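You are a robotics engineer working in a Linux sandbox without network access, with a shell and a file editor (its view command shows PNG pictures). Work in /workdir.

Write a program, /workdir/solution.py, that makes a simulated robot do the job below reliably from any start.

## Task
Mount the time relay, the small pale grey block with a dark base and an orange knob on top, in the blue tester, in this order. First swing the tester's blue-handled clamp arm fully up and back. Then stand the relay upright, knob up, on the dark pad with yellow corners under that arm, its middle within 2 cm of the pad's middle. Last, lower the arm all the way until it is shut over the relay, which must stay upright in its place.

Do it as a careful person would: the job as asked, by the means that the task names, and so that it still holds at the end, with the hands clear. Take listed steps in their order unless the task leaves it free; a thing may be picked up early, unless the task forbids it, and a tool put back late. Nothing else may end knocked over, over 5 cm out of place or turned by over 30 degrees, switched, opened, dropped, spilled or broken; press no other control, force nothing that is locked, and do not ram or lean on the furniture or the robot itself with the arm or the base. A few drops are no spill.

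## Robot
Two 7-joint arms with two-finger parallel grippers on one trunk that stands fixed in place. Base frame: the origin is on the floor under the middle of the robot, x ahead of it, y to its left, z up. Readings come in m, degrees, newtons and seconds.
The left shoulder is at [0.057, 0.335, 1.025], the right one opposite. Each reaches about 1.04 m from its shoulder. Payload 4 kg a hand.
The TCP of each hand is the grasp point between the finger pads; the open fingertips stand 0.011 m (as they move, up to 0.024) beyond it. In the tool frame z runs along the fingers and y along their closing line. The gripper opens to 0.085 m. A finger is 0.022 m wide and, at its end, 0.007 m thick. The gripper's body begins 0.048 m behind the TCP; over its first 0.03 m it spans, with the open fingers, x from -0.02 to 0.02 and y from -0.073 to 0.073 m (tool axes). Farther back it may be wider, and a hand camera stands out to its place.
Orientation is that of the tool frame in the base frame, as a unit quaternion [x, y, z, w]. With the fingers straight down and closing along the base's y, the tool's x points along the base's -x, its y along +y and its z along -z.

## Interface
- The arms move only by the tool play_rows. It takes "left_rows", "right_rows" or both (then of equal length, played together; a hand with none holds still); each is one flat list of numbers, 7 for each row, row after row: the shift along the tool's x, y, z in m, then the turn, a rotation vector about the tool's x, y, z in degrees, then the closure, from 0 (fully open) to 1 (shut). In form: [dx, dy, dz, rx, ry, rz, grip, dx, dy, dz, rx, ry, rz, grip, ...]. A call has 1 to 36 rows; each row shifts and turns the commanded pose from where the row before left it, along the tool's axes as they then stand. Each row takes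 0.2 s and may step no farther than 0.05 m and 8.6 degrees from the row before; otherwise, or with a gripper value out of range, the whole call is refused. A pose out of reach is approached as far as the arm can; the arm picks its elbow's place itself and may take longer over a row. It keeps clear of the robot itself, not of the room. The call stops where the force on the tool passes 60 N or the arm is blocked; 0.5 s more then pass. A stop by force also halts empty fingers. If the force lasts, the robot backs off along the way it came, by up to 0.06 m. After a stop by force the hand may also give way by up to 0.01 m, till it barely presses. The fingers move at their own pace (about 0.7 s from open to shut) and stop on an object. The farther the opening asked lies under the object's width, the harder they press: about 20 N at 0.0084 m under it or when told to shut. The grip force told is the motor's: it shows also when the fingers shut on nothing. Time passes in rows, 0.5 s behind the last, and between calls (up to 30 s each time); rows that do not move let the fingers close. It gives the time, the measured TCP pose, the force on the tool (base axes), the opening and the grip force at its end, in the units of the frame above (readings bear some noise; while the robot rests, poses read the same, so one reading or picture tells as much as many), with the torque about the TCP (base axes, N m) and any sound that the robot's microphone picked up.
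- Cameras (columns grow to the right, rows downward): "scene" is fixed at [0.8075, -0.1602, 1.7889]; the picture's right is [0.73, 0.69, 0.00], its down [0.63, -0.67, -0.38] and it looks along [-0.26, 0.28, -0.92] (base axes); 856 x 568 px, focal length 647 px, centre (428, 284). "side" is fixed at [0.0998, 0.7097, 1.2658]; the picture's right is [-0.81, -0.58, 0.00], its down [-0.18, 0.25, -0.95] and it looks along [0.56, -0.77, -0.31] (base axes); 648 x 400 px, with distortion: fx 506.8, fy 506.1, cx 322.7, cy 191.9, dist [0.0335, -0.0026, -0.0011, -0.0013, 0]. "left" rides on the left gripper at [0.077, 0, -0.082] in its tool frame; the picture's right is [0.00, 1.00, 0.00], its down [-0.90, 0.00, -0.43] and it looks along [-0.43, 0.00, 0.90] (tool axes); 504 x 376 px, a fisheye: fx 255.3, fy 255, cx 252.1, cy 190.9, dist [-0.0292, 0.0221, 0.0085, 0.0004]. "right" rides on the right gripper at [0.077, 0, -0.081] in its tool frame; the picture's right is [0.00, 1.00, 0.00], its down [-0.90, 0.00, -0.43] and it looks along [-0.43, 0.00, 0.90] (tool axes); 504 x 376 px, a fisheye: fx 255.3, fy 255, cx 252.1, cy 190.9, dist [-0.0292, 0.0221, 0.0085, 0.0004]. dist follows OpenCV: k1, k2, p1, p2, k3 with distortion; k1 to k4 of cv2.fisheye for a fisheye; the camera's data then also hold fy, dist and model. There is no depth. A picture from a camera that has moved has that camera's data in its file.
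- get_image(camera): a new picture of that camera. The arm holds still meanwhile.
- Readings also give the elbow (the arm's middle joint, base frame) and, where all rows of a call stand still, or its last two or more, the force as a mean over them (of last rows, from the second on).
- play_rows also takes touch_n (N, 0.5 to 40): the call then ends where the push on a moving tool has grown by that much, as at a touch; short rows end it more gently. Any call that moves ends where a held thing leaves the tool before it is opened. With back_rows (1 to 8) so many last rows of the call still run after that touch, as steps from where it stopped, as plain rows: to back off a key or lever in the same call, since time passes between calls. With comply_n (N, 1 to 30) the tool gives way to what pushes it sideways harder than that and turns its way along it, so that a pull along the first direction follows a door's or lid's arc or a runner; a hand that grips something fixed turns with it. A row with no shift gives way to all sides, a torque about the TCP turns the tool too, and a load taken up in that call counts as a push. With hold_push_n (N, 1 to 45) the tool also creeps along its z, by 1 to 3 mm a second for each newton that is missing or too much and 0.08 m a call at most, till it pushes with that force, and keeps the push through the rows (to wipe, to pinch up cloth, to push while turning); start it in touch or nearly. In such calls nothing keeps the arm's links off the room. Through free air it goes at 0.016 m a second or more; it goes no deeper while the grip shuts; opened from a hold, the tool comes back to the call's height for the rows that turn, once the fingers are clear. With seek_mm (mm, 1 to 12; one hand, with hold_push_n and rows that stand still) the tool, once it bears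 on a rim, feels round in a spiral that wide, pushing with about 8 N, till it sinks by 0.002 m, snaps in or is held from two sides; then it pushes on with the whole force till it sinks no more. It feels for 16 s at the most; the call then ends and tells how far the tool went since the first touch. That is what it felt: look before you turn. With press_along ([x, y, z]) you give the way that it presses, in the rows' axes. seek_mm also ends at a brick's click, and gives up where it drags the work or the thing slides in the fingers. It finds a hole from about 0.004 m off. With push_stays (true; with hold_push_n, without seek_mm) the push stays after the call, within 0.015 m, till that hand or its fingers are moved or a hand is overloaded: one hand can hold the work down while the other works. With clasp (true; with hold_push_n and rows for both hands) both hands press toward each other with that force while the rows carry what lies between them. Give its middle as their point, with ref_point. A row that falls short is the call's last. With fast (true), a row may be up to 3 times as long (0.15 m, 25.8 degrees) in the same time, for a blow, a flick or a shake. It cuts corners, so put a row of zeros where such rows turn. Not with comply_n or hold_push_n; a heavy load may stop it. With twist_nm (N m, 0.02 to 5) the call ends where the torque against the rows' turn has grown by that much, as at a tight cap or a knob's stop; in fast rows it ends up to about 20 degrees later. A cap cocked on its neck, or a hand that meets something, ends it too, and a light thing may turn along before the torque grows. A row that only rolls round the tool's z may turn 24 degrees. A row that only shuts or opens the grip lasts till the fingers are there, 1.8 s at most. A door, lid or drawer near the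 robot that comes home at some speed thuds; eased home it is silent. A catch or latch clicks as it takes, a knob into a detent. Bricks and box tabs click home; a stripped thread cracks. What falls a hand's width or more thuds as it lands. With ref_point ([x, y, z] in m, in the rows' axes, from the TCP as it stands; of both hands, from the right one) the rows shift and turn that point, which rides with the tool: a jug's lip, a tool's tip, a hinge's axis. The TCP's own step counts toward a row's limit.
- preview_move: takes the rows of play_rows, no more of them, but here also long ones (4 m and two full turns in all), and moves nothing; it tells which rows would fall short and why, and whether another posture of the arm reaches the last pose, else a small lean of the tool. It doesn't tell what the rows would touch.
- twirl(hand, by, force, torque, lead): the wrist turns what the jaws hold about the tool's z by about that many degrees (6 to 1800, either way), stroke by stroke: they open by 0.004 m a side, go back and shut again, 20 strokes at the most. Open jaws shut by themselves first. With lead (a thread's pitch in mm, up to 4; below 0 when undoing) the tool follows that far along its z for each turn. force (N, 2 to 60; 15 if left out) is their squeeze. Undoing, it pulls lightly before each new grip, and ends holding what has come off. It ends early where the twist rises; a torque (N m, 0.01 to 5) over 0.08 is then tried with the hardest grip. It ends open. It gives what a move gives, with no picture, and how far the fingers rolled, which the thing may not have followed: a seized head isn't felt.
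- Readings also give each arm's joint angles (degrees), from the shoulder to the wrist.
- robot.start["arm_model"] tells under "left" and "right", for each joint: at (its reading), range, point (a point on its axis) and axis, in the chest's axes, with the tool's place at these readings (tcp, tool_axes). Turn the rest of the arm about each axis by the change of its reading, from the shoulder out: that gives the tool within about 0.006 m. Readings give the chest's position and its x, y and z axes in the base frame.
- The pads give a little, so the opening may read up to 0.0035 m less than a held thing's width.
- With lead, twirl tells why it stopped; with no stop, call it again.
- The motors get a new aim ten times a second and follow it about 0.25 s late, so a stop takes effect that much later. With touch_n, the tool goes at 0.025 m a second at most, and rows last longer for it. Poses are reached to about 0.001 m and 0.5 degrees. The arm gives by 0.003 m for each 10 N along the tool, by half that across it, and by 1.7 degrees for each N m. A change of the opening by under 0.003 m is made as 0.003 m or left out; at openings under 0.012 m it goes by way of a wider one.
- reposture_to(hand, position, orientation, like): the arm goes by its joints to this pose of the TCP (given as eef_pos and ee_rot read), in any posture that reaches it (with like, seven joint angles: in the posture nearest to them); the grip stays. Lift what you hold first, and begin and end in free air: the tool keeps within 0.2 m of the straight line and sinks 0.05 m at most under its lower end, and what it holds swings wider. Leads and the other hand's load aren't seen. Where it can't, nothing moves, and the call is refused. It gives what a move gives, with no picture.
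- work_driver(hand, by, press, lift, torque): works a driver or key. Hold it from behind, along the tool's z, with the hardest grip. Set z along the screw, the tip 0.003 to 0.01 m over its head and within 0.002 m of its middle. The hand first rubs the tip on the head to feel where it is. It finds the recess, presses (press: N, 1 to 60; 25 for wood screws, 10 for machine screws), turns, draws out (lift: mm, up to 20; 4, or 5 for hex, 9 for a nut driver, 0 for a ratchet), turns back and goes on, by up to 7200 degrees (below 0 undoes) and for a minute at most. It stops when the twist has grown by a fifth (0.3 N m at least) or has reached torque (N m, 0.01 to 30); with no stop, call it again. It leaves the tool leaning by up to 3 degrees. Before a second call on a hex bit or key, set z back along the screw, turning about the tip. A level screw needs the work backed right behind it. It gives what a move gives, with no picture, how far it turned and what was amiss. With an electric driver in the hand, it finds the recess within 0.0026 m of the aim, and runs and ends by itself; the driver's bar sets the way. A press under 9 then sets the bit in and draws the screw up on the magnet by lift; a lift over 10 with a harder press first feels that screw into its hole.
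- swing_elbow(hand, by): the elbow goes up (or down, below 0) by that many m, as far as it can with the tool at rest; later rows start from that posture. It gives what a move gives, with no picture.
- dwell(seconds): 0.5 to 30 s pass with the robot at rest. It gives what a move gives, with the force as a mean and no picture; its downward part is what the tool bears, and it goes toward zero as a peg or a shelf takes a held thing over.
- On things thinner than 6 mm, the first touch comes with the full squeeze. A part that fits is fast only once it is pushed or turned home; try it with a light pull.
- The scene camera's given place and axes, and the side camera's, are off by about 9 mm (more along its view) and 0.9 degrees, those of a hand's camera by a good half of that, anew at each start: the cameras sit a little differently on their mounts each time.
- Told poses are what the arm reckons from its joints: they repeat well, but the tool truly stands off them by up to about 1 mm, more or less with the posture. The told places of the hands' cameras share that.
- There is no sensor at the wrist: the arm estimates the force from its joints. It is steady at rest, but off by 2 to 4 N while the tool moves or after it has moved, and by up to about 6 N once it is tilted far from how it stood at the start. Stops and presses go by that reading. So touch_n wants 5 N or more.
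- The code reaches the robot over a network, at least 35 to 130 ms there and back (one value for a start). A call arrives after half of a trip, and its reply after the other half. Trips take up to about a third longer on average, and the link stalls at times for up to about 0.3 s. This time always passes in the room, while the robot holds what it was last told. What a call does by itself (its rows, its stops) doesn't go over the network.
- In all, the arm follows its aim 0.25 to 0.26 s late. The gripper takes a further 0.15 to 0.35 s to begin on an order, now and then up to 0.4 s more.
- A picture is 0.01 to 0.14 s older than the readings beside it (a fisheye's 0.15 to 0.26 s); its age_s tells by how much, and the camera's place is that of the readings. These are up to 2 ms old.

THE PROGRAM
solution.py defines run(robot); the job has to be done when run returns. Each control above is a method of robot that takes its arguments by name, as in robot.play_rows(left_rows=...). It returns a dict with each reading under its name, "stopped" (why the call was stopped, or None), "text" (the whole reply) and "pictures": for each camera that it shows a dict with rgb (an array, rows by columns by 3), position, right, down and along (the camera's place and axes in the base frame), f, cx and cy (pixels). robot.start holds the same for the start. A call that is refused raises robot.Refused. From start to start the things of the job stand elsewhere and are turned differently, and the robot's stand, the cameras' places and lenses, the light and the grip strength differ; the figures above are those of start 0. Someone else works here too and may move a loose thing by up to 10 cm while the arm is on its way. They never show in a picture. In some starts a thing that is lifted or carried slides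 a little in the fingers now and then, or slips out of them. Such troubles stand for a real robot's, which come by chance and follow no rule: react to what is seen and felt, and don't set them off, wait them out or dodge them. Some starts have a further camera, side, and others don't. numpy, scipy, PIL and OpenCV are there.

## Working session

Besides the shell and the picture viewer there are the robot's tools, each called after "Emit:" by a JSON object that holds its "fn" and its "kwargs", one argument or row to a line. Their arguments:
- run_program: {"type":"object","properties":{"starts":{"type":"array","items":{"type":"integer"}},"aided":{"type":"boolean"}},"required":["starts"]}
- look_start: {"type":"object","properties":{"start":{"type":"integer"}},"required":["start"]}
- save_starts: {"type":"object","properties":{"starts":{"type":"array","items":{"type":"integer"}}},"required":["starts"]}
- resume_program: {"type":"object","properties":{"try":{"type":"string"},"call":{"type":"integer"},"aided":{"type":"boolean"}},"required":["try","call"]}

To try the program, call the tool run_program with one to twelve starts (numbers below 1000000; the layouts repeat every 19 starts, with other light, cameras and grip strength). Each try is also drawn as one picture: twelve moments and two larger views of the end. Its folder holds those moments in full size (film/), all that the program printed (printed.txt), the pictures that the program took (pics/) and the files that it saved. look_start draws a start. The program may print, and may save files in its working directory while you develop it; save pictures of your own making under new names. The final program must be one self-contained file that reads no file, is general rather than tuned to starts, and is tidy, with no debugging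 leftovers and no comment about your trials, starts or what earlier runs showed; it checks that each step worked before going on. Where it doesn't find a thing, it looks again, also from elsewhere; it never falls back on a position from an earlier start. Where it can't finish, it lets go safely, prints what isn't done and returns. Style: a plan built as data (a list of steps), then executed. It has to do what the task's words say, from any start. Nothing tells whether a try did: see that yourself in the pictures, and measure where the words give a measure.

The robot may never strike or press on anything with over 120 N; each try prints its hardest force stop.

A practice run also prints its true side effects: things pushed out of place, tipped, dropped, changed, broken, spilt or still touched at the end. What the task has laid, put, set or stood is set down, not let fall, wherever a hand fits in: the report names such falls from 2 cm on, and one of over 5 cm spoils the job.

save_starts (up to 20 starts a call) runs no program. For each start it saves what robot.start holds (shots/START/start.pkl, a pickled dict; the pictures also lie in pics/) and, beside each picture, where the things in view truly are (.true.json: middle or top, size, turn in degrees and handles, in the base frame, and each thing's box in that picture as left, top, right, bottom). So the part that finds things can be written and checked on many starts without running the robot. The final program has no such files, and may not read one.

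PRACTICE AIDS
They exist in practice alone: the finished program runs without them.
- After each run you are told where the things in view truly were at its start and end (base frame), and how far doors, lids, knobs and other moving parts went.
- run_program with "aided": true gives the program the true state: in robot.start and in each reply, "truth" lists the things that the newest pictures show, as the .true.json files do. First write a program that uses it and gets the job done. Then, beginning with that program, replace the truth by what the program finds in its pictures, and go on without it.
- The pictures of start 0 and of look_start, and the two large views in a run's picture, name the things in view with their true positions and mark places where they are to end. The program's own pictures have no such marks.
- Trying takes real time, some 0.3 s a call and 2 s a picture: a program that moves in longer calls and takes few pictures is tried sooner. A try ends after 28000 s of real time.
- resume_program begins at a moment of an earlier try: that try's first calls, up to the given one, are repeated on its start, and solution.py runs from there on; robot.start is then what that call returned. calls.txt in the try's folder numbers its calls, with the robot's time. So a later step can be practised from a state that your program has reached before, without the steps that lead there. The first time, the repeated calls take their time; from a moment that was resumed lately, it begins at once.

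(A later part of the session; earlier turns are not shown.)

View /tmp/m2.png

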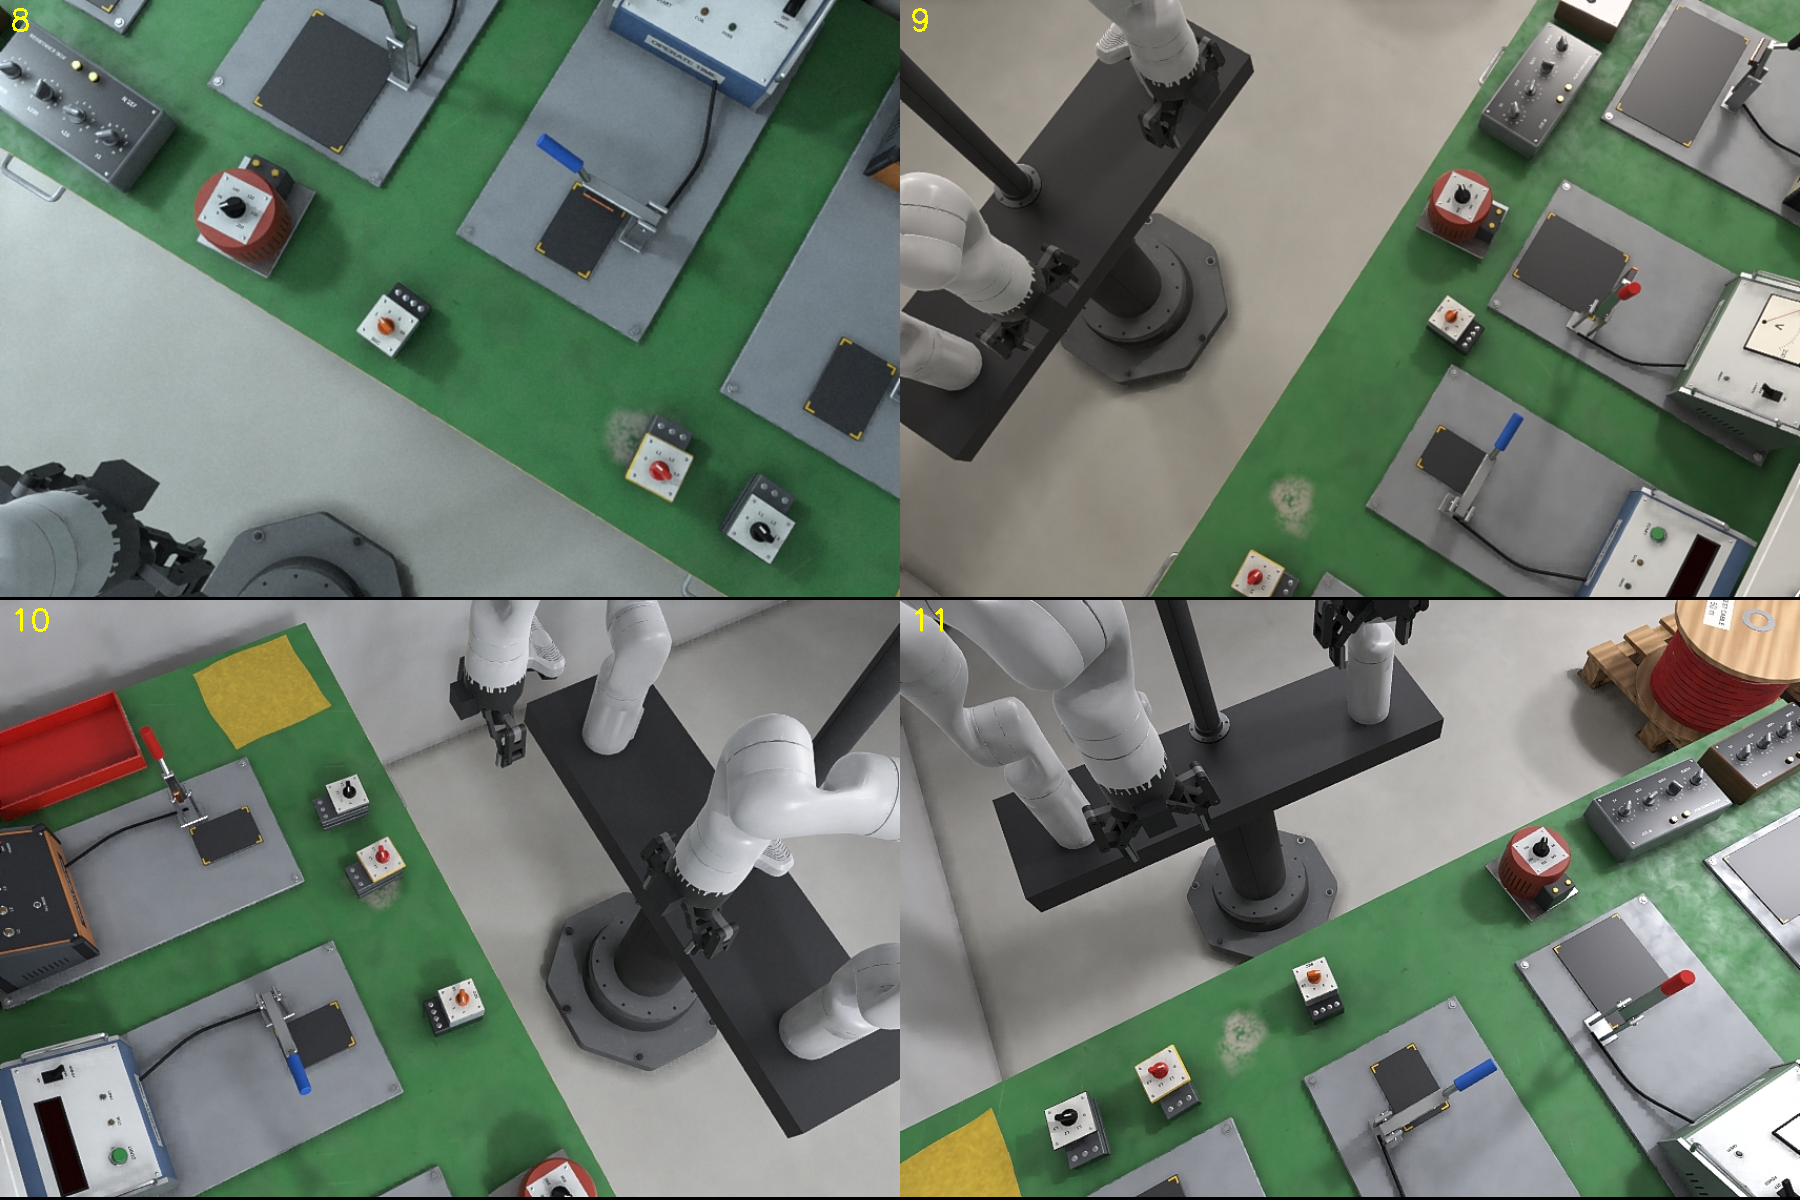

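```bash
cd /workdir; cat > /tmp/crop.py <<'E'
import json,cv2,numpy as np
def sheet(name,cam,out,pad=25):
    tiles=[]
    for i in range(19):
        T={t['name']:t for t in json.load(open(f'shots/{i}/pics/000_{cam}.true.json'))['things']}
        im=cv2.imread(f'shots/{i}/pics/000_{cam}.png')
        if name not in T: continue
        l,t,r,b=T[name]['box']; c=((l+r)/2,(t+b)/2); s=max(r-l,b-t)+2*pad
        p=cv2.getRectSubPix(im,(s,s),c); p=cv2.resize(p,(320,320),interpolation=cv2.INTER_CUBIC)
        cv2.putText(p,str(i),(5,20),0,.7,(0,255,255),2); tiles.append(p)
    while len(tiles)%5: tiles.append(np.zeros_like(tiles[0]))
    cv2.imwrite(out,np.vstack([np.hstack(tiles[k:k+5]) for k in range(0,len(tiles),5)]))
sheet('timer tester clamp','side','/tmp/c_side.png',30)
sheet('grey time relay','side','/tmp/r_side.png',15)
E
python3 /tmp/crop.py
```

```text
(no output)
```

View /tmp/c_side.png

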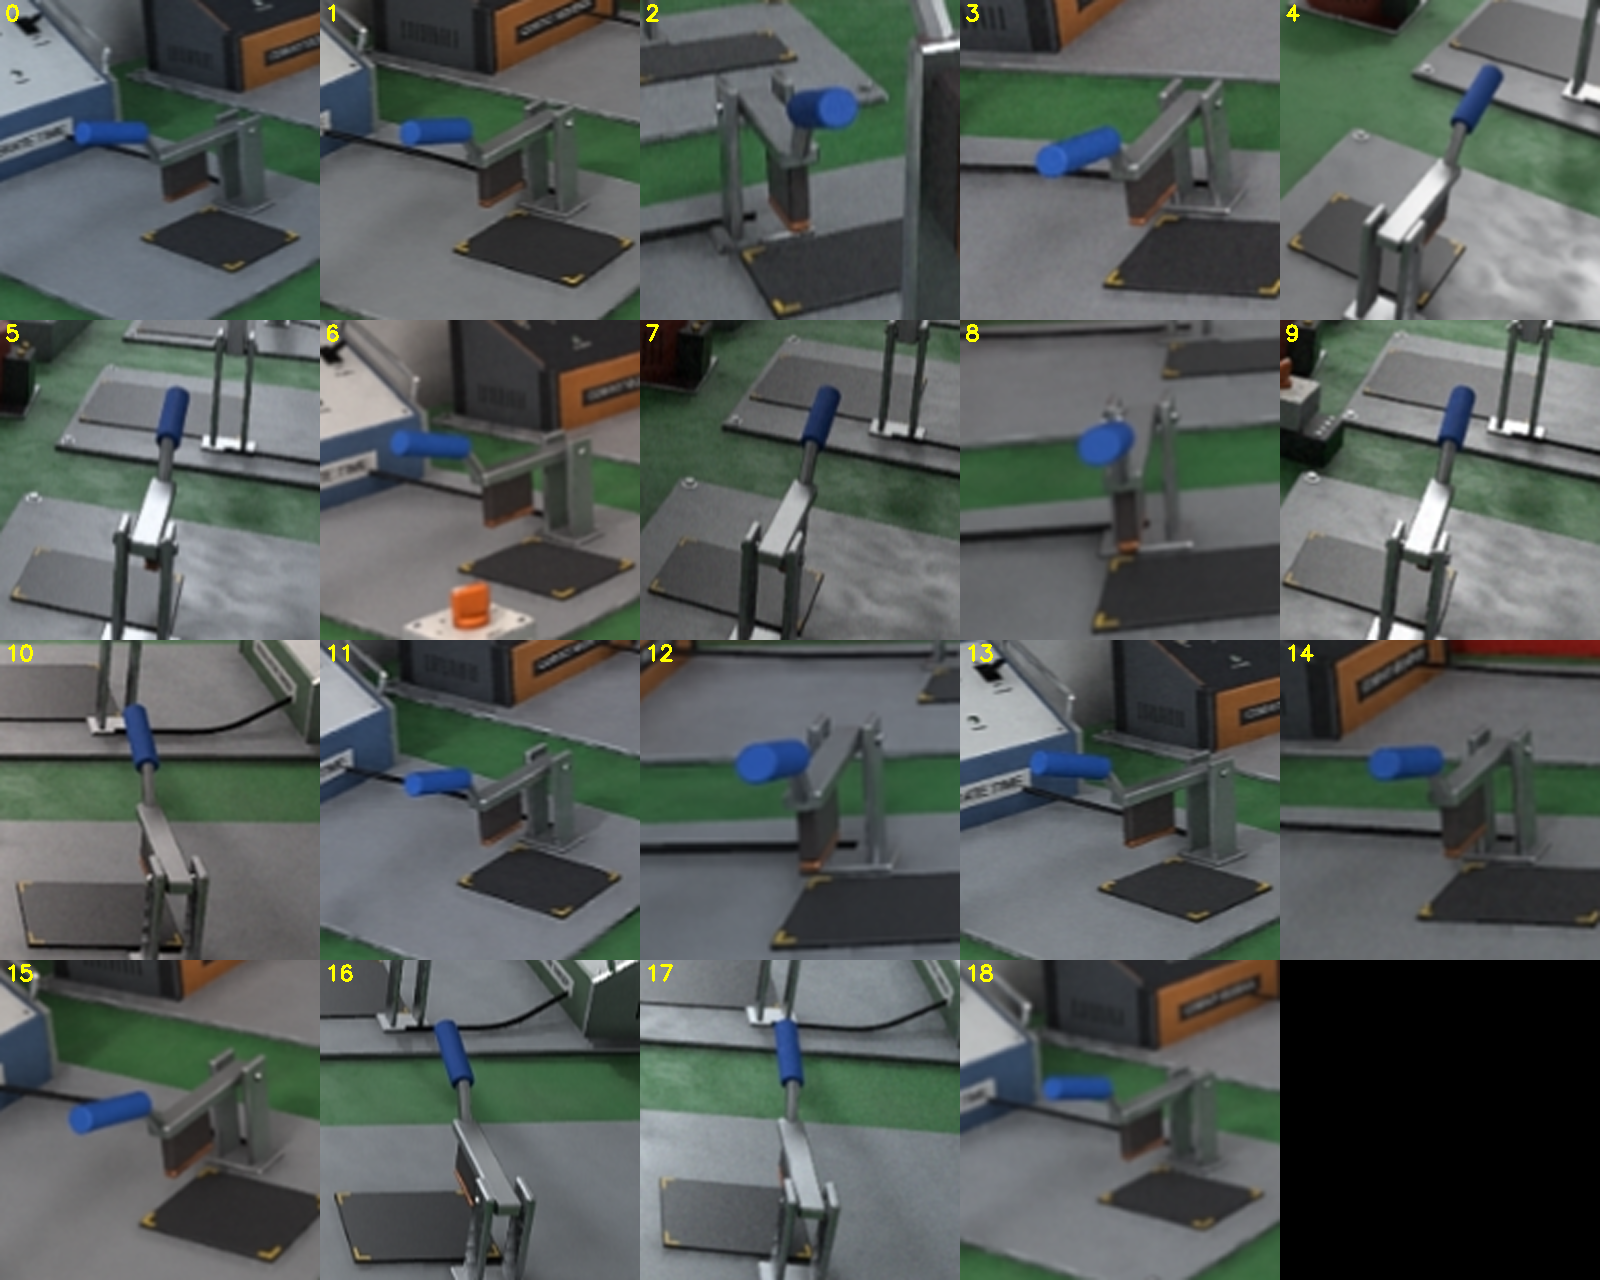

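View /tmp/r_side.png

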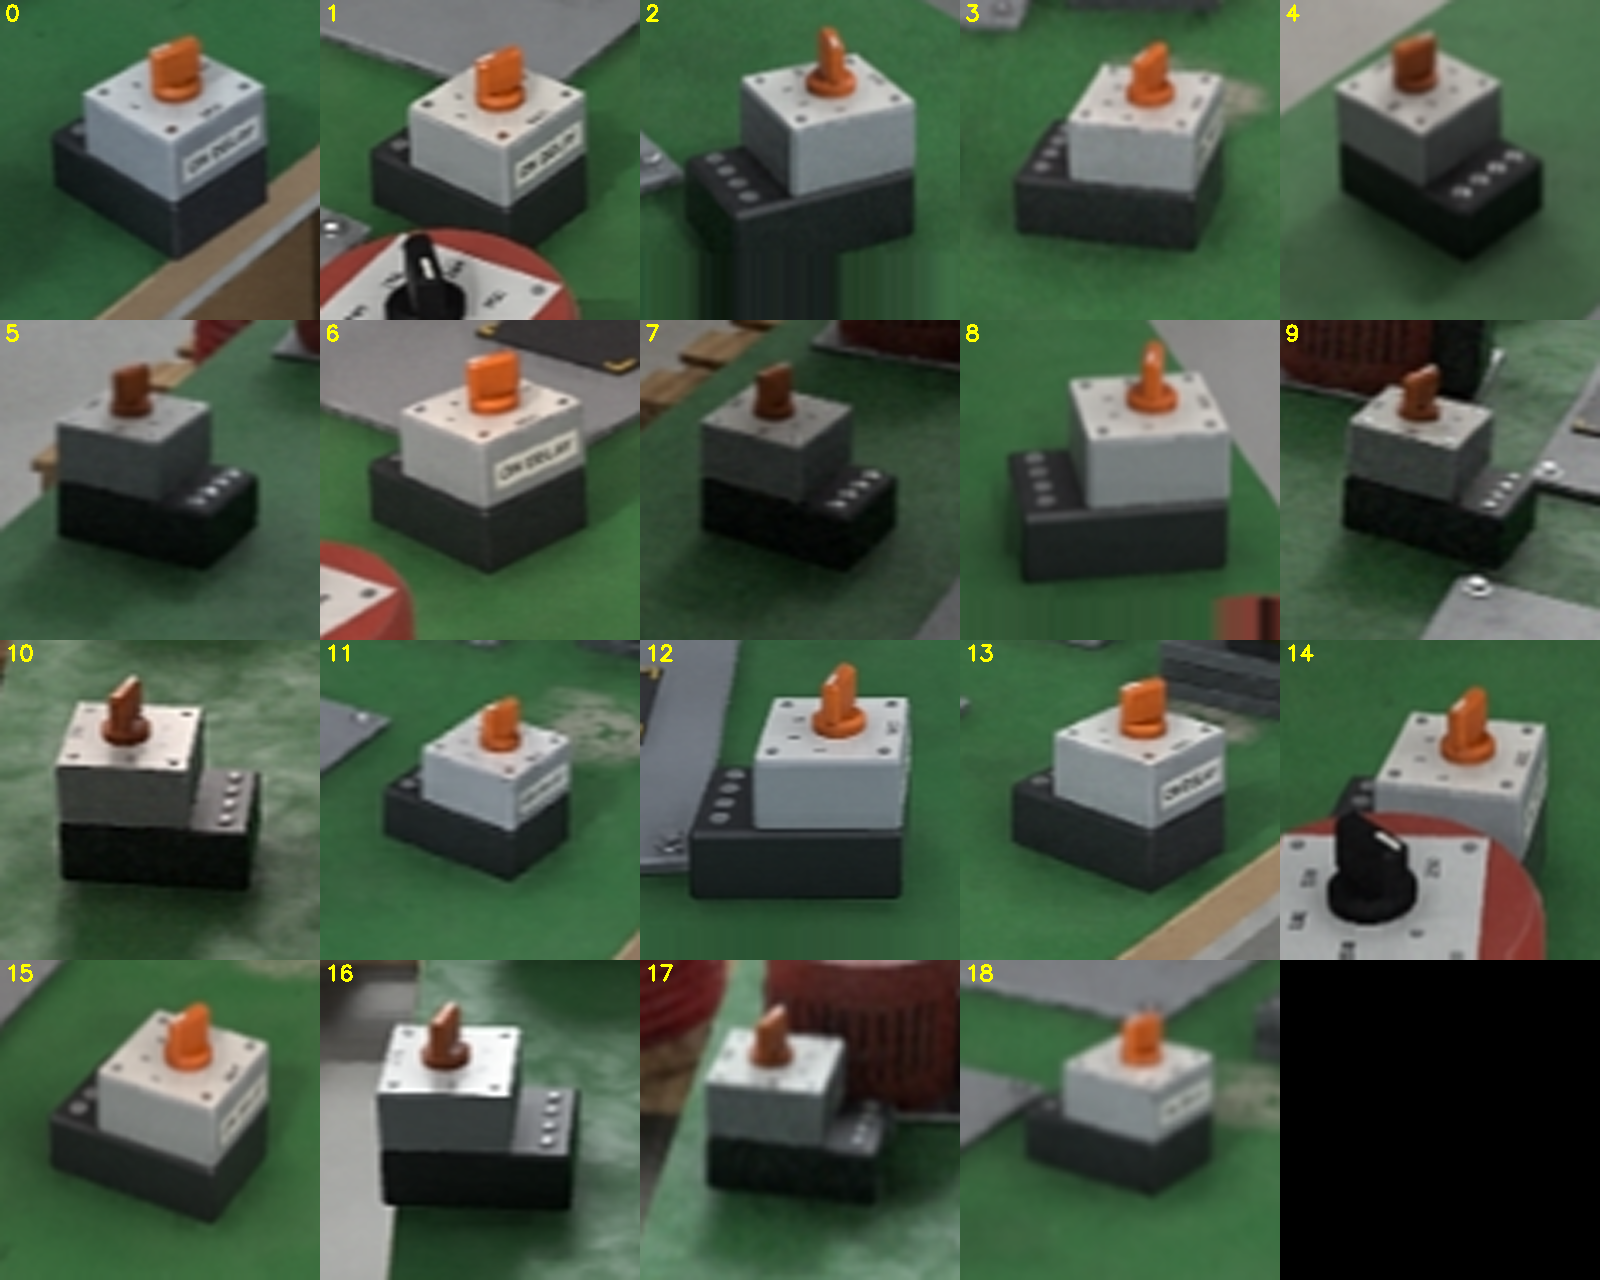

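```bash
cd /workdir; cat > /tmp/reach.py <<'E'
import json,glob,pickle,numpy as np
from scipy.spatial.transform import Rotation as R
d=pickle.load(open('shots/0/start.pkl','rb'))
m=d['arm_model']['left'];P=np.array(m['point'])
print('upper',np.linalg.norm(P[3]-P[1]),'fore',np.linalg.norm(P[5]-P[3]),'hand',np.linalg.norm(m['tcp']-P[5]))
SH={'L':np.array([.06,.33,1.025]),'R':np.array([.06,-.33,1.025])}
for i in range(19):
    T={}
    for f in sorted(glob.glob(f'shots/{i}/pics/*.true.json')):
        for t in json.load(open(f))['things']: T[t['name']]=t
    pad=np.array(T['timer tester pad']['top']); rel=np.array(T['grey time relay']['centre']); c=T['timer tester clamp']
    s=f'{i:2d} '
    for h in 'LR':
        s+=h+' '
        for p in (35,45,55):
            z=np.array([np.cos(np.radians(p)),0,-np.sin(np.radians(p))])
            s+='%.2f/%.2f '%(np.linalg.norm(rel+[-.01,0,.01]-.31*z-SH[h]),np.linalg.norm(pad+[-.01,0,.05]-.31*z-SH[h]))
    for al,ps in ((0,0),(20,-40),(30,-40)):
        z=np.array([np.cos(np.radians(al)),np.sin(np.radians(al))*np.cos(np.radians(ps)),np.sin(np.radians(al))*np.sin(np.radians(ps))])
        mx=max(np.linalg.norm(c['pivot']+R.from_euler('x',a,degrees=True).apply(np.array(c['handles'][0])-c['pivot']-.31*z)-SH['R']) for a in range(0,85,5))
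        s+=' c%.2f'%mx
    near=sorted((round(float(np.linalg.norm(np.array(t['centre'][:2])-rel[:2])),3),n) for n,t in T.items() if 'size' in t and 'centre' in t and 'relay' not in n)
    print(s,near[:1])
names=set()
for f in glob.glob('shots/*/pics/*.true.json'):
    for t in json.load(open(f))['things']: names.add((t['name'],str(t.get('size'))))
print(sorted(names))
E
python3 /tmp/reach.py
```

```text
upper 0.42077075706374845 fore 0.3144536054809994 hand 0.30950029079146274
 0 L 0.26/0.60 0.29/0.63 0.34/0.67 R 0.64/0.64 0.65/0.67 0.68/0.71  c0.69 c0.65 c0.65 [(0.176, 'red voltage regulator')]
 1 L 0.49/0.70 0.52/0.73 0.57/0.76 R 0.67/0.64 0.69/0.67 0.73/0.71  c0.67 c0.64 c0.65 []
 2 L 0.43/0.63 0.47/0.66 0.51/0.70 R 0.66/0.62 0.68/0.65 0.71/0.69  c0.66 c0.62 c0.62 []
 3 L 0.54/0.64 0.57/0.68 0.60/0.72 R 0.49/0.68 0.51/0.72 0.55/0.75  c0.73 c0.69 c0.69 []
 4 L 0.52/0.62 0.54/0.64 0.57/0.68 R 0.36/0.55 0.39/0.58 0.42/0.62  c0.59 c0.55 c0.56 []
 5 L 0.40/0.62 0.43/0.64 0.46/0.68 R 0.42/0.55 0.44/0.58 0.47/0.62  c0.59 c0.55 c0.56 [(0.252, 'yellow cam switch')]
 6 L 0.45/0.63 0.48/0.66 0.53/0.70 R 0.65/0.62 0.68/0.65 0.71/0.69  c0.66 c0.62 c0.62 []
 7 L 0.38/0.59 0.40/0.62 0.44/0.65 R 0.52/0.57 0.54/0.60 0.57/0.64  c0.62 c0.58 c0.58 [(0.274, 'red voltage regulator')]
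 8 L 0.38/0.65 0.41/0.68 0.45/0.72 R 0.51/0.59 0.53/0.62 0.56/0.66  c0.63 c0.60 c0.60 [(0.374, 'yellow cam switch')]
 9 L 0.48/0.67 0.52/0.70 0.56/0.74 R 0.69/0.66 0.71/0.69 0.75/0.73  c0.70 c0.67 c0.67 []
10 L 0.38/0.59 0.41/0.62 0.44/0.65 R 0.46/0.57 0.48/0.60 0.51/0.64  c0.62 c0.58 c0.58 [(0.278, 'yellow cam switch')]
11 L 0.49/0.59 0.51/0.62 0.54/0.65 R 0.39/0.57 0.41/0.60 0.45/0.64  c0.62 c0.58 c0.58 [(0.264, 'yellow cam switch')]
12 L 0.44/0.63 0.47/0.66 0.52/0.70 R 0.60/0.62 0.63/0.65 0.66/0.69  c0.66 c0.62 c0.62 [(0.398, 'yellow cam switch')]
13 L 0.51/0.65 0.53/0.68 0.56/0.72 R 0.36/0.59 0.38/0.62 0.42/0.66  c0.63 c0.60 c0.60 []
14 L 0.32/0.60 0.35/0.63 0.39/0.67 R 0.68/0.64 0.70/0.67 0.72/0.71  c0.69 c0.65 c0.65 [(0.141, 'red voltage regulator')]
15 L 0.43/0.59 0.45/0.62 0.48/0.65 R 0.43/0.57 0.45/0.60 0.48/0.64  c0.62 c0.58 c0.58 [(0.3, 'yellow cam switch')]
16 L 0.34/0.62 0.36/0.64 0.39/0.68 R 0.44/0.55 0.46/0.58 0.49/0.62  c0.59 c0.55 c0.56 []
17 L 0.34/0.67 0.38/0.70 0.42/0.74 R 0.68/0.66 0.70/0.69 0.73/0.73  c0.70 c0.67 c0.67 [(0.11, 'red voltage regulator')]
18 L 0.56/0.63 0.58/0.66 0.61/0.70 R 0.43/0.62 0.46/0.65 0.50/0.69  c0.66 c0.62 c0.62 [(0.194, 'yellow cam switch')]
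[('black cam switch', '[0.064, 0.09, 0.055]'), ('black cam switch knob', 'None'), ('grey time relay', '[0.056, 0.084, 0.06]'), ('grey time relay delay dial', 'None'), ('red voltage regulator', '[0.11, 0.134, 0.088]'), ('red voltage regulator knob', 'None'), ('timer tester clamp', 'None'), ('timer tester pad', '[0.08, 0.11]'), ('yellow cam switch', '[0.064, 0.09, 0.055]'), ('yellow cam switch knob', 'None')]
```

```bash
cd /workdir; cat > /tmp/ortho.py <<'E'
import pickle,cv2,numpy as np,json
tiles=[]
for i in range(19):
    d=pickle.load(open(f'shots/{i}/start.pkl','rb'));p=d['pictures']['scene']
    T={t['name']:t for t in json.load(open(f'shots/{i}/pics/000_scene.true.json'))['things']}
    c=np.array(T['grey time relay']['centre'])
    g=np.linspace(.24,-.24,300);X,Y=np.meshgrid(c[0]+g,c[1]+g,indexing='ij')
    P=np.stack([X,Y,0*X+.83],-1)-p['position'];z=P@p['along']
    o=cv2.remap(p['rgb'],(p['cx']+p['f']*P@p['right']/z).astype('f4'),(p['cy']+p['f']*P@p['down']/z).astype('f4'),cv2.INTER_LINEAR)[...,::-1].copy()
    cv2.putText(o,str(i),(5,20),0,.7,(0,255,255),2);tiles.append(o)
tiles.append(0*o)
cv2.imwrite('/tmp/o.png',np.vstack([np.hstack(tiles[k:k+5]) for k in range(0,20,5)]))
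E
python3 /tmp/ortho.py
```

```text
(no output)
```

View /tmp/o.png

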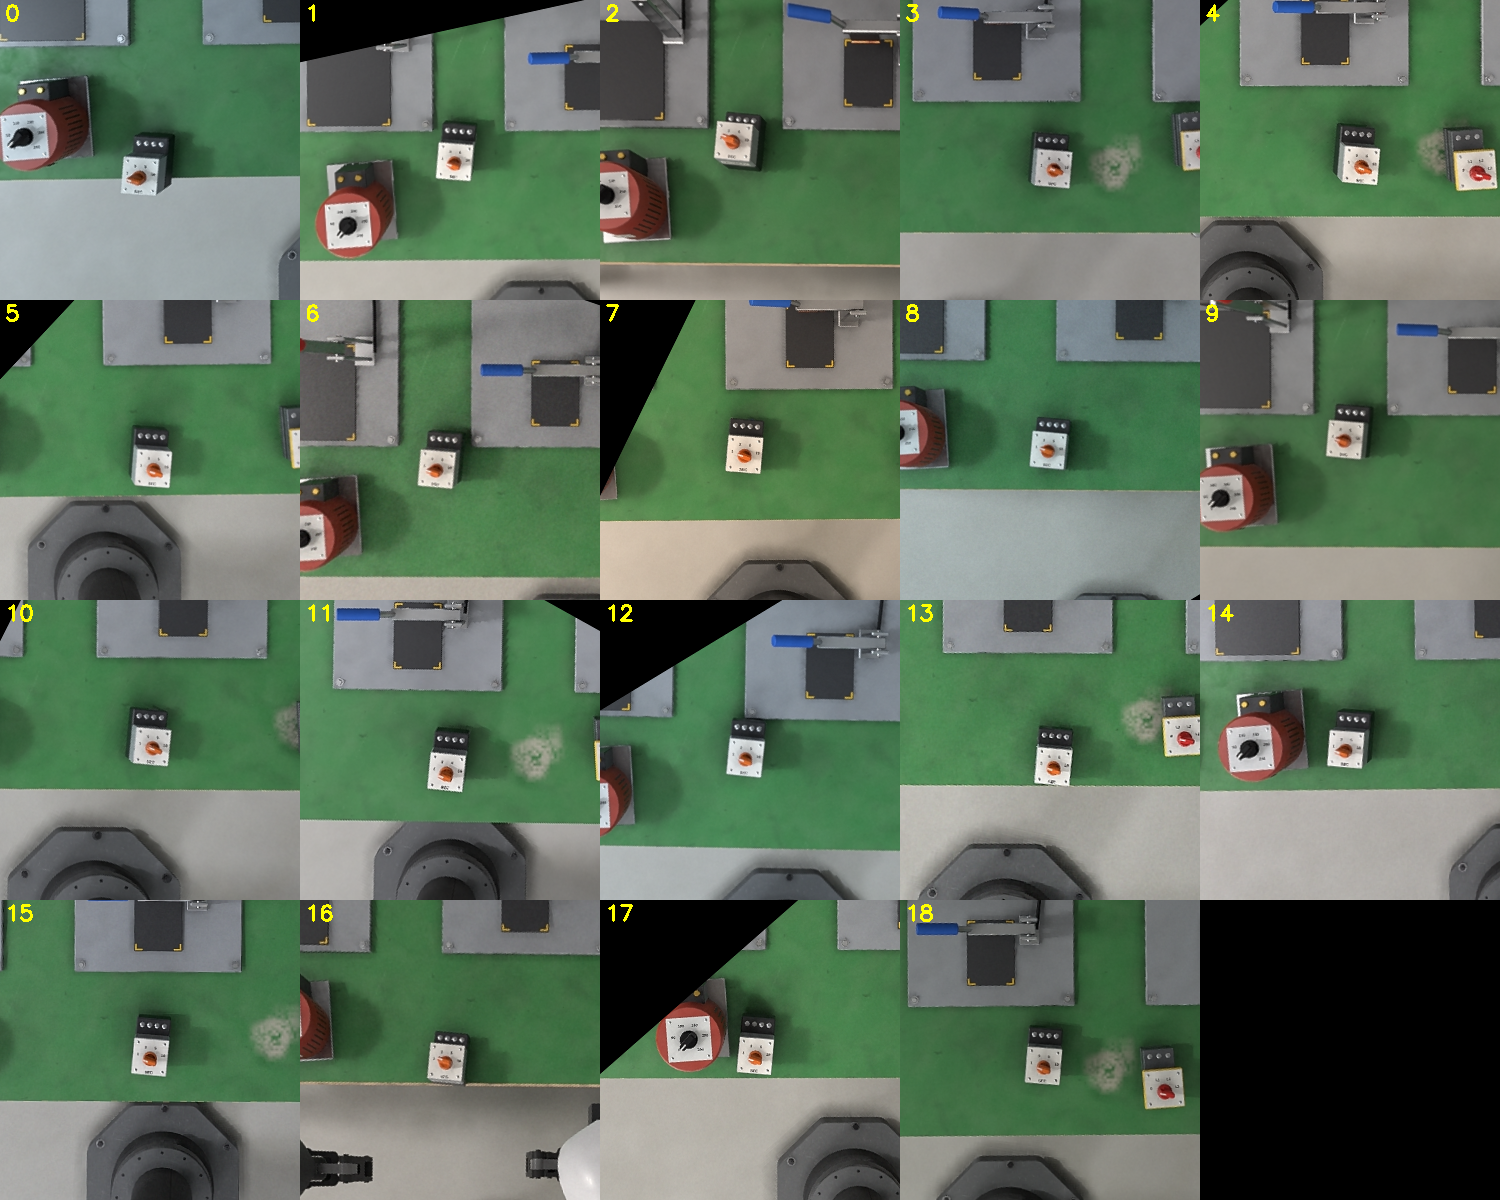

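```bash
cd /workdir; mkdir -p dev; cat > dev/base.py <<'E'
import numpy as np, pickle
from scipy.spatial.transform import Rotation as Rot
def aim(az,pitch):
    a,p=np.radians([az,pitch])
    z=np.array([np.cos(p)*np.cos(a),np.cos(p)*np.sin(a),-np.sin(p)]); y=np.array([np.sin(a),-np.cos(a),0])
    return Rot.from_matrix(np.c_[np.cross(y,z),y,z])
class Arm:
    def __init__(s,robot,side): s.r=robot; s.side=side; s.last=robot.start; s.grip=0
    @property
    def pose(s): return np.array(s.last[s.side+'_eef_pos']),Rot.from_quat(s.last[s.side+'_ee_rot'])
    def rows(s,poses,step=.045,turn=8):
        p,R=s.pose; out=[]
        for q,Q in poses:
            rv=(R.inv()*Q).as_rotvec(degrees=True)
            n=int(max(1,np.ceil(np.linalg.norm(q-p)/step),np.ceil(np.linalg.norm(rv)/turn)))
            for k in range(n):
                Rk=R*Rot.from_rotvec(rv*k/n,degrees=True)
                out.append([*Rk.inv().apply((q-p)/n),*(rv/n),s.grip])
            p,R=q,Q
        return out
    def go(s,poses,step=.045,turn=8,tag='',**kw):
        rows=s.rows(poses,step,turn)
        for k in range(0,len(rows),36):
            s.last=s.r.play_rows(**{s.side+'_rows':[float(v) for r in rows[k:k+36] for v in r]},**kw)
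            if s.last['stopped']: break
        s.show(tag,poses[-1]); return s.last['stopped']
    def show(s,tag,t=None):
        p,R=s.pose; l=s.last
        e='' if t is None else f'err {np.round((p-t[0])*1000,1)} {np.round((R*t[1].inv()).as_rotvec(degrees=True),1)}'
        c=[x['now'] for x in l.get('truth',[]) if x['name']=='timer tester clamp']
        print(tag,'t',l['time_s'],p,e,'F',l[s.side+'_ft_force'],'gap',l[s.side+'_finger_gap'],l[s.side+'_finger_force'],'J',l[s.side+'_joint angles'],'stop',l['stopped'],c)
    def fingers(s,gap):
        s.grip=float(np.clip(1-gap/.085,0,1)); s.last=s.r.play_rows(**{s.side+'_rows':[0,0,0,0,0,0,s.grip]}); s.show(f'grip {gap}')
E
cat dev/base.py > solution.py; cat >> solution.py <<'E'
def run(robot):
    T={t['name']:t for t in robot.start['truth']}
    pad=np.array(T['timer tester pad']['top']); c=T['timer tester clamp']; piv=np.array(c['pivot']); h=np.array(c['handles'][0])
    rel=np.array(T['grey time relay']['centre'])
    a=Arm(robot,'right'); shots=[]
    j=list(robot.start['right_joint angles']); j[6]-=180
    a.last=robot.reposture_to(hand='right',position=[.55,-.2,1.12],orientation=aim(0,50).as_quat().tolist(),like=j)
    print(a.last['text']); print(list(a.last))
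    def view(target,az,pitch,dist):
        R=aim(az,pitch); al=R.apply([-.43,0,.9]); 
        a.go([(target-al*dist-R.apply([.077,0,-.082]),R)],tag='view')
        print(list(a.last.get('pictures',{})))
        r=robot.get_image(camera='right'); shots.append(r)
    view(pad+[-.03,0,0],0,40,.30); print(a.last['text']); print(shots[-1]['text'],list(shots[-1]))
    view(pad+[0,0,.02],25,25,.27)
    view(pad+[0,.03,.03],0,5,.22)
    for g in (.07,.05,.03,.02,.085): a.fingers(g)
    a.go([(a.pose[0]+[0,0,.08],a.pose[1])])
    view(rel,0,45,.26)
    view(rel,0,45,.20)
    view(rel,60,30,.22)
    print(robot.preview_move(right_rows=[0,0,-.1,0,0,0,0, .1,0,.9,0,0,0,0]))
    print(robot.preview_move(right_rows=[0,0,-.05,0,0,0,0]))
    pickle.dump(shots,open('shots.pkl','wb'))
E
```

```text
(no output)
```

Emit:
{"fn": "run_program", "kwargs": {
  "starts": [3],
  "aided": true
}}

```text
start 3: the program ran to its end; ended at 29 s after 21 calls; force stops 0; side effects: none; picture: runs/002_start3/film.png
truly, at the start (base frame, m): timer tester clamp middle [0.938, 0.053, 0.876], turned to -0.0 degrees (shut 0.0, open 80.0); grey time relay middle [0.716, -0.044, 0.82], turned -95.0 degrees; timer tester pad top [0.9, 0.04, 0.802], turned -90.0 degrees; grey time relay delay dial middle [0.701, -0.042, 0.861], turned to 0.0 degrees (shut 0.0, open 150.0); yellow cam switch knob middle [0.729, -0.281, 0.856], turned to 0.0 degrees (shut 0.0, open 150.0)
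truly, at the end (base frame, m): timer tester clamp middle [0.938, 0.053, 0.876], turned to -0.0 degrees (shut 0.0, open 80.0); grey time relay middle [0.716, -0.044, 0.82], turned -95.0 degrees; timer tester pad top [0.9, 0.04, 0.802], turned -90.0 degrees; grey time relay delay dial middle [0.701, -0.042, 0.861], turned to 0.0 degrees (shut 0.0, open 150.0); yellow cam switch knob middle [0.729, -0.281, 0.856], turned to 0.0 degrees (shut 0.0, open 150.0); yellow cam switch middle [0.747, -0.28, 0.817], turned -86.0 degrees; black cam switch knob middle [0.729, -0.42, 0.856], turned to 0.0 degrees (shut 0.0, open 150.0); black cam switch middle [0.747, -0.42, 0.817], turned -93.0 degrees; lug drawer middle [0.751, -0.4, 0.639], slid to 0.0 (shut 0.0, open 0.328); contact sequence tester clamp middle [0.941, -0.419, 0.947], turned to 80.0 degrees (shut 0.0, open 80.0)
truly, parts that move: timer tester clamp turns from 0 (shut) to 80 (open) degrees: -0 at the start, -0 to -0 on the way, -0 at the end; grey time relay delay dial turns from 0 (shut) to 150 (open) degrees: 0 at the start, 0 to 0 on the way, 0 at the end; yellow cam switch knob turns from 0 (shut) to 150 (open) degrees: 0 at the start, 0 to 0 on the way, 0 at the end; black cam switch knob turns from 0 (shut) to 150 (open) degrees: 0 at the start, 0 to 0 on the way, 0 at the end; regulator tester clamp turns from 0 (shut) to 80 (open) degrees: 80 at the start, 80 to 80 on the way, 80 at the end; red voltage regulator knob turns from 0 (shut) to 270 (open) degrees: 0 at the start, 0 to 0 on the way, 0 at the end; contact sequence tester clamp turns from 0 (shut) to 80 (open) degrees: 80 at the start, 80 to 80 on the way, 80 at the end; timer tester start button slides from 0 (shut) to 3 (open) mm: -0 at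 the start, -0 to -0 on the way, -0 at the end
]}, {'name': 'black cam switch', 'centre': [0.747, -0.42, 0.817], 'size': [0.064, 0.09, 0.055], 'yaw': -93.0, 'tilt': 0, 'foot_top_z': [0.79, 0.845]}, {'name': 'lug drawer', 'centre': [0.751, -0.4, 0.639], 'handles': [[0.561, -0.4, 0.646]], 'moves': 'slides', 'axis': [-1.0, 0.0, 0.0], 'now': 0.0, 'shut_open': [0.0, 0.328]}, {'name': 'contact sequence tester clamp', 'centre': [0.941, -0.419, 0.947], 'handles': [[0.941, -0.438, 1.008]], 'moves': 'turns', 'axis': [1.0, 0.0, 0.0], 'pivot': [0.941, -0.425, 0.867], 'now': 80.0, 'shut_open': [0.0, 80.0]}], 'pictures': {}}
{'stopped': None, 'text': 'every row is in reach', 'every row is in reach': '', 'truth': [{'name': 'timer tester clamp', 'centre': [0.938, 0.053, 0.876], 'handles': [[0.938, 0.112, 0.909]], 'moves': 'turns', 'axis': [1.0, 0.0, 0.0], 'pivot': [0.938, -0.025, 0.872], 'now': -0.0, 'shut_open': [0.0, 80.0]}, {'name': 'grey time relay', 'centre': [0.716, -0.044, 0.82], 'size': [0.056, 0.084, 0.06], 'yaw': -95.0, 'tilt': 0, 'foot_top_z': [0.79, 0.85]}, {'name': 'timer tester pad', 'top': [0.9, 0.04, 0.802], 'size': [0.08, 0.11], 'yaw': -90.0}, {'name': 'grey time relay delay dial', 'centre': [0.701, -0.042, 0.861], 'handles': [[0.701, -0.042, 0.866]], 'moves': 'turns', 'axis': [0.0, 0.0, -1.0], 'pivot': [0.701, -0.042, 0.85], 'now': 0.0, 'shut_open': [0.0, 150.0]}, {'name': 'yellow cam switch knob', 'centre': [0.729, -0.281, 0.856], 'handles': [[0.729, -0.281, 0.861]], 'moves': 'turns', 'axis': [0.0, 0.0, -1.0], 'pivot': [0.729, -0.281, 0.845], 'now': 0.0, 'shut_open': [0.0, 150.0]}, {'name': 'yellow cam switch', 'centre': [0.747, -0.28, 0.817], 'size': [0.064, 0.09, 0.055], 'yaw': -86.0, 'tilt': 0, 'foot_top_z': [0.79, 0.845]}, {'name': 'black cam switch knob', 'centre':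 [0.729, -0.42, 0.856], 'handles': [[0.729, -0.42, 0.861]], 'moves': 'turns', 'axis': [0.0, 0.0, -1.0], 'pivot': [0.729, -0.42, 0.845], 'now': 0.0, 'shut_open': [0.0, 150.0]}, {'name': 'black cam switch', 'centre': [0.747, -0.42, 0.817], 'size': [0.064, 0.09, 0.055], 'yaw': -93.0, 'tilt': 0, 'foot_top_z': [0.79, 0.845]}, {'name': 'lug drawer', 'centre': [0.751, -0.4, 0.639], 'handles': [[0.561, -0.4, 0.646]], 'moves': 'slides', 'axis': [-1.0, 0.0, 0.0], 'now': 0.0, 'shut_open': [0.0, 0.328]}, {'name': 'contact sequence tester clamp', 'centre': [0.941, -0.419, 0.947], 'handles': [[0.941, -0.438, 1.008]], 'moves': 'turns', 'axis': [1.0, 0.0, 0.0], 'pivot': [0.941, -0.425, 0.867], 'now': 80.0, 'shut_open': [0.0, 80.0]}], 'pictures': {}}
```

```bash
cd /workdir/runs/002_start3; ls . pics | head -60 | tr '\n' ' '; echo; cut -c1-420 printed.txt | grep -v '^left_\|^chest' | head -70; cat calls.txt | cut -c1-150 | head -8
python3 -c "
import pickle,cv2,numpy as np
S=pickle.load(open('shots.pkl','rb'))
t=[cv2.resize(s['pictures']['right']['rgb'][...,::-1],None,fx=1.2,fy=1.2,interpolation=cv2.INTER_CUBIC) for s in S]
cv2.imwrite('/tmp/v.png',np.vstack([np.hstack(t[:3]),np.hstack(t[3:])]))"
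```

```text
.: calls.txt film film.png pics printed.txt shots.pkl solution.py  pics: 000_left.json 000_left.png 000_right.json 000_right.png 000_scene.json 000_scene.png 000_side.json 000_side.png 004_right.json 004_right.png 006_right.json 006_right.png 009_right.json 009_right.png 018_right.json 018_right.png 020_right.json 020_right.png 023_right.json 023_right.png 
time_s: 10.3
right_eef_pos: [0.5501, -0.2001, 1.1198]
right_ee_rot: [0.939, 0.002, 0.343, -0.001]
right_ft_force: [-0.3, -1.3, 0.1]
right_ft_torque: [0.16, -0.08, 0.36]
right_finger_gap: 0.0851
right_finger_force: 0.0
right_joint angles: [-26.8, 6.0, -55.0, 102.8, 33.7, 41.2, -45.5]
right_elbow: [0.0911, -0.3551, 1.4441]
['stopped', 'text', 'time_s', 'left_eef_pos', 'left_ee_rot', 'left_ft_force', 'left_ft_torque', 'left_finger_gap', 'left_finger_force', 'left_joint angles', 'left_elbow', 'right_eef_pos', 'right_ee_rot', 'right_ft_force', 'right_ft_torque', 'right_finger_gap', 'right_finger_force', 'right_joint angles', 'right_elbow', 'chest position', 'chest axes', 'truth', 'pictures']
view t 12.6 [0.7601 0.0393 0.9616] err [ 0.7 -0.7 -1.1] [-0.2  0.5 -0.5] F [-1.2, -0.9, 0.6] gap 0.0851 0.1 J [24.1, 52.4, -31.0, 67.8, 82.5, 49.6, -87.6] stop None [-0.0]
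[]
time_s: 12.6
right_eef_pos: [0.7601, 0.0393, 0.9616]
right_ee_rot: [0.908, -0.003, 0.419, 0.003]
right_ft_force: [-1.2, -0.9, 0.6]
right_ft_torque: [-0.05, -0.06, 0.23]
right_finger_gap: 0.0851
right_finger_force: 0.1
right_joint angles: [24.1, 52.4, -31.0, 67.8, 82.5, 49.6, -87.6]
right_elbow: [0.3648, -0.2001, 1.2839]
right joints allow a turn about the tool's z of: [90.0, -260.0]
taken ['stopped', 'text', 'taken', 'truth', 'pictures']
view t 14.7 [ 0.7826 -0.0148  0.9251] err [-0.1 -0.1 -0.4] [ 0.  -0.4  0.3] F [-0.9, -1.7, -0.2] gap 0.0851 0.1 J [-1.3, 57.2, -41.5, 92.7, 156.2, 33.0, -127.9] stop None [-0.0]
[]
view t 16.3 [0.7862 0.0704 0.8611] err [0.2 0.4 1.5] [-0.1  0.3 -0.1] F [-1.3, -1.7, 1.2] gap 0.0851 0.0 J [30.4, 76.7, -26.9, 72.1, 142.9, 74.0, -139.6] stop None [-0.0]
[]
grip 0.07 t 17.5 [0.7867 0.0697 0.8607]  F [0.0, -1.6, 1.7] gap 0.0703 0.1 J [30.3, 76.8, -26.8, 72.1, 142.9, 74.0, -139.6] stop None [-0.0]
grip 0.05 t 18.7 [0.7867 0.0697 0.8607]  F [-0.1, -1.9, 1.6] gap 0.0505 0.0 J [30.3, 76.8, -26.8, 72.1, 142.9, 74.0, -139.6] stop None [-0.0]
grip 0.03 t 20.0 [0.7867 0.0697 0.8608]  F [-0.2, -1.7, 1.7] gap 0.0304 0.1 J [30.3, 76.8, -26.8, 72.1, 142.9, 74.0, -139.6] stop None [-0.0]
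grip 0.02 t 21.1 [0.7867 0.0697 0.8607]  F [0.0, -1.6, 1.6] gap 0.0205 0.1 J [30.3, 76.8, -26.8, 72.1, 142.9, 74.0, -139.6] stop None [-0.0]
grip 0.085 t 22.7 [0.7867 0.0697 0.8608]  F [-0.3, -1.8, 1.7] gap 0.0851 0.1 J [30.3, 76.8, -26.8, 72.1, 142.9, 74.0, -139.6] stop None [-0.0]
 t 23.8 [0.7861 0.0697 0.9412] err [-0.6  0.   0.4] [ 0.2 -0.2  0.1] F [-1.4, -2.9, 0.1] gap 0.0851 0.1 J [29.3, 68.1, -28.5, 75.7, 139.1, 71.9, -135.2] stop None [-0.0]
view t 25.5 [ 0.6333 -0.0436  0.953 ] err [0.2 0.4 0.9] [-0.2 -0.   0.2] F [-0.9, -1.2, 0.0] gap 0.0851 0.1 J [9.3, 41.3, -47.5, 99.1, 91.7, 53.8, -104.2] stop None [-0.0]
[]
view t 26.5 [ 0.6522 -0.0436  0.8952] err [-0.9  0.4 -0.5] [ 0.  -0.1 -0.1] F [-1.5, -1.1, -0.6] gap 0.0851 0.0 J [11.1, 47.7, -43.1, 99.0, 100.0, 52.0, -111.5] stop None [-0.0]
[]
view t 28.7 [ 0.6702 -0.124   0.8928] err [ 0.  -0.6 -0.4] [-0.   0.1  0.2] F [-2.8, -0.4, -0.1] gap 0.0851 0.0 J [-36.7, 65.6, -60.2, 98.9, 155.1, -9.5, -82.8] stop None [-0.0]
[]
{'stopped': None, 'text': 'right hand would fall short: row 2 (row 2: joint 4 at its end (1 is at the shoulder); short by 0.406 m and 0.0 degrees; no clear posture reaches the last pose from here)', 'right hand would fall short': 'row 2 (row 2: joint 4 at its end (1 is at the shoulder); short by 0.406 m and 0.0 degrees; no clear posture reaches the last pose from here)', 'truth': [{'name': 'timer tester clamp', 'cent
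{'stopped': None, 'text': 'every row is in reach', 'every row is in reach': '', 'truth': [{'name': 'timer tester clamp', 'centre': [0.938, 0.053, 0.876], 'handles': [[0.938, 0.112, 0.909]], 'moves': 'turns', 'axis': [1.0, 0.0, 0.0], 'pivot': [0.938, -0.025, 0.872], 'now': -0.0, 'shut_open': [0.0, 80.0]}, {'name': 'grey time relay', 'centre': [0.716, -0.044, 0.82], 'size': [0.056, 0.084, 0.06], 'yaw': -95.0, 'tilt': 0
1 10.3 s reposture_to
2 12.6 s play_rows
3 12.6 s get_image
4 14.7 s play_rows
5 14.8 s get_image
6 16.3 s play_rows
7 16.4 s get_image
8 17.5 s play_rows
```

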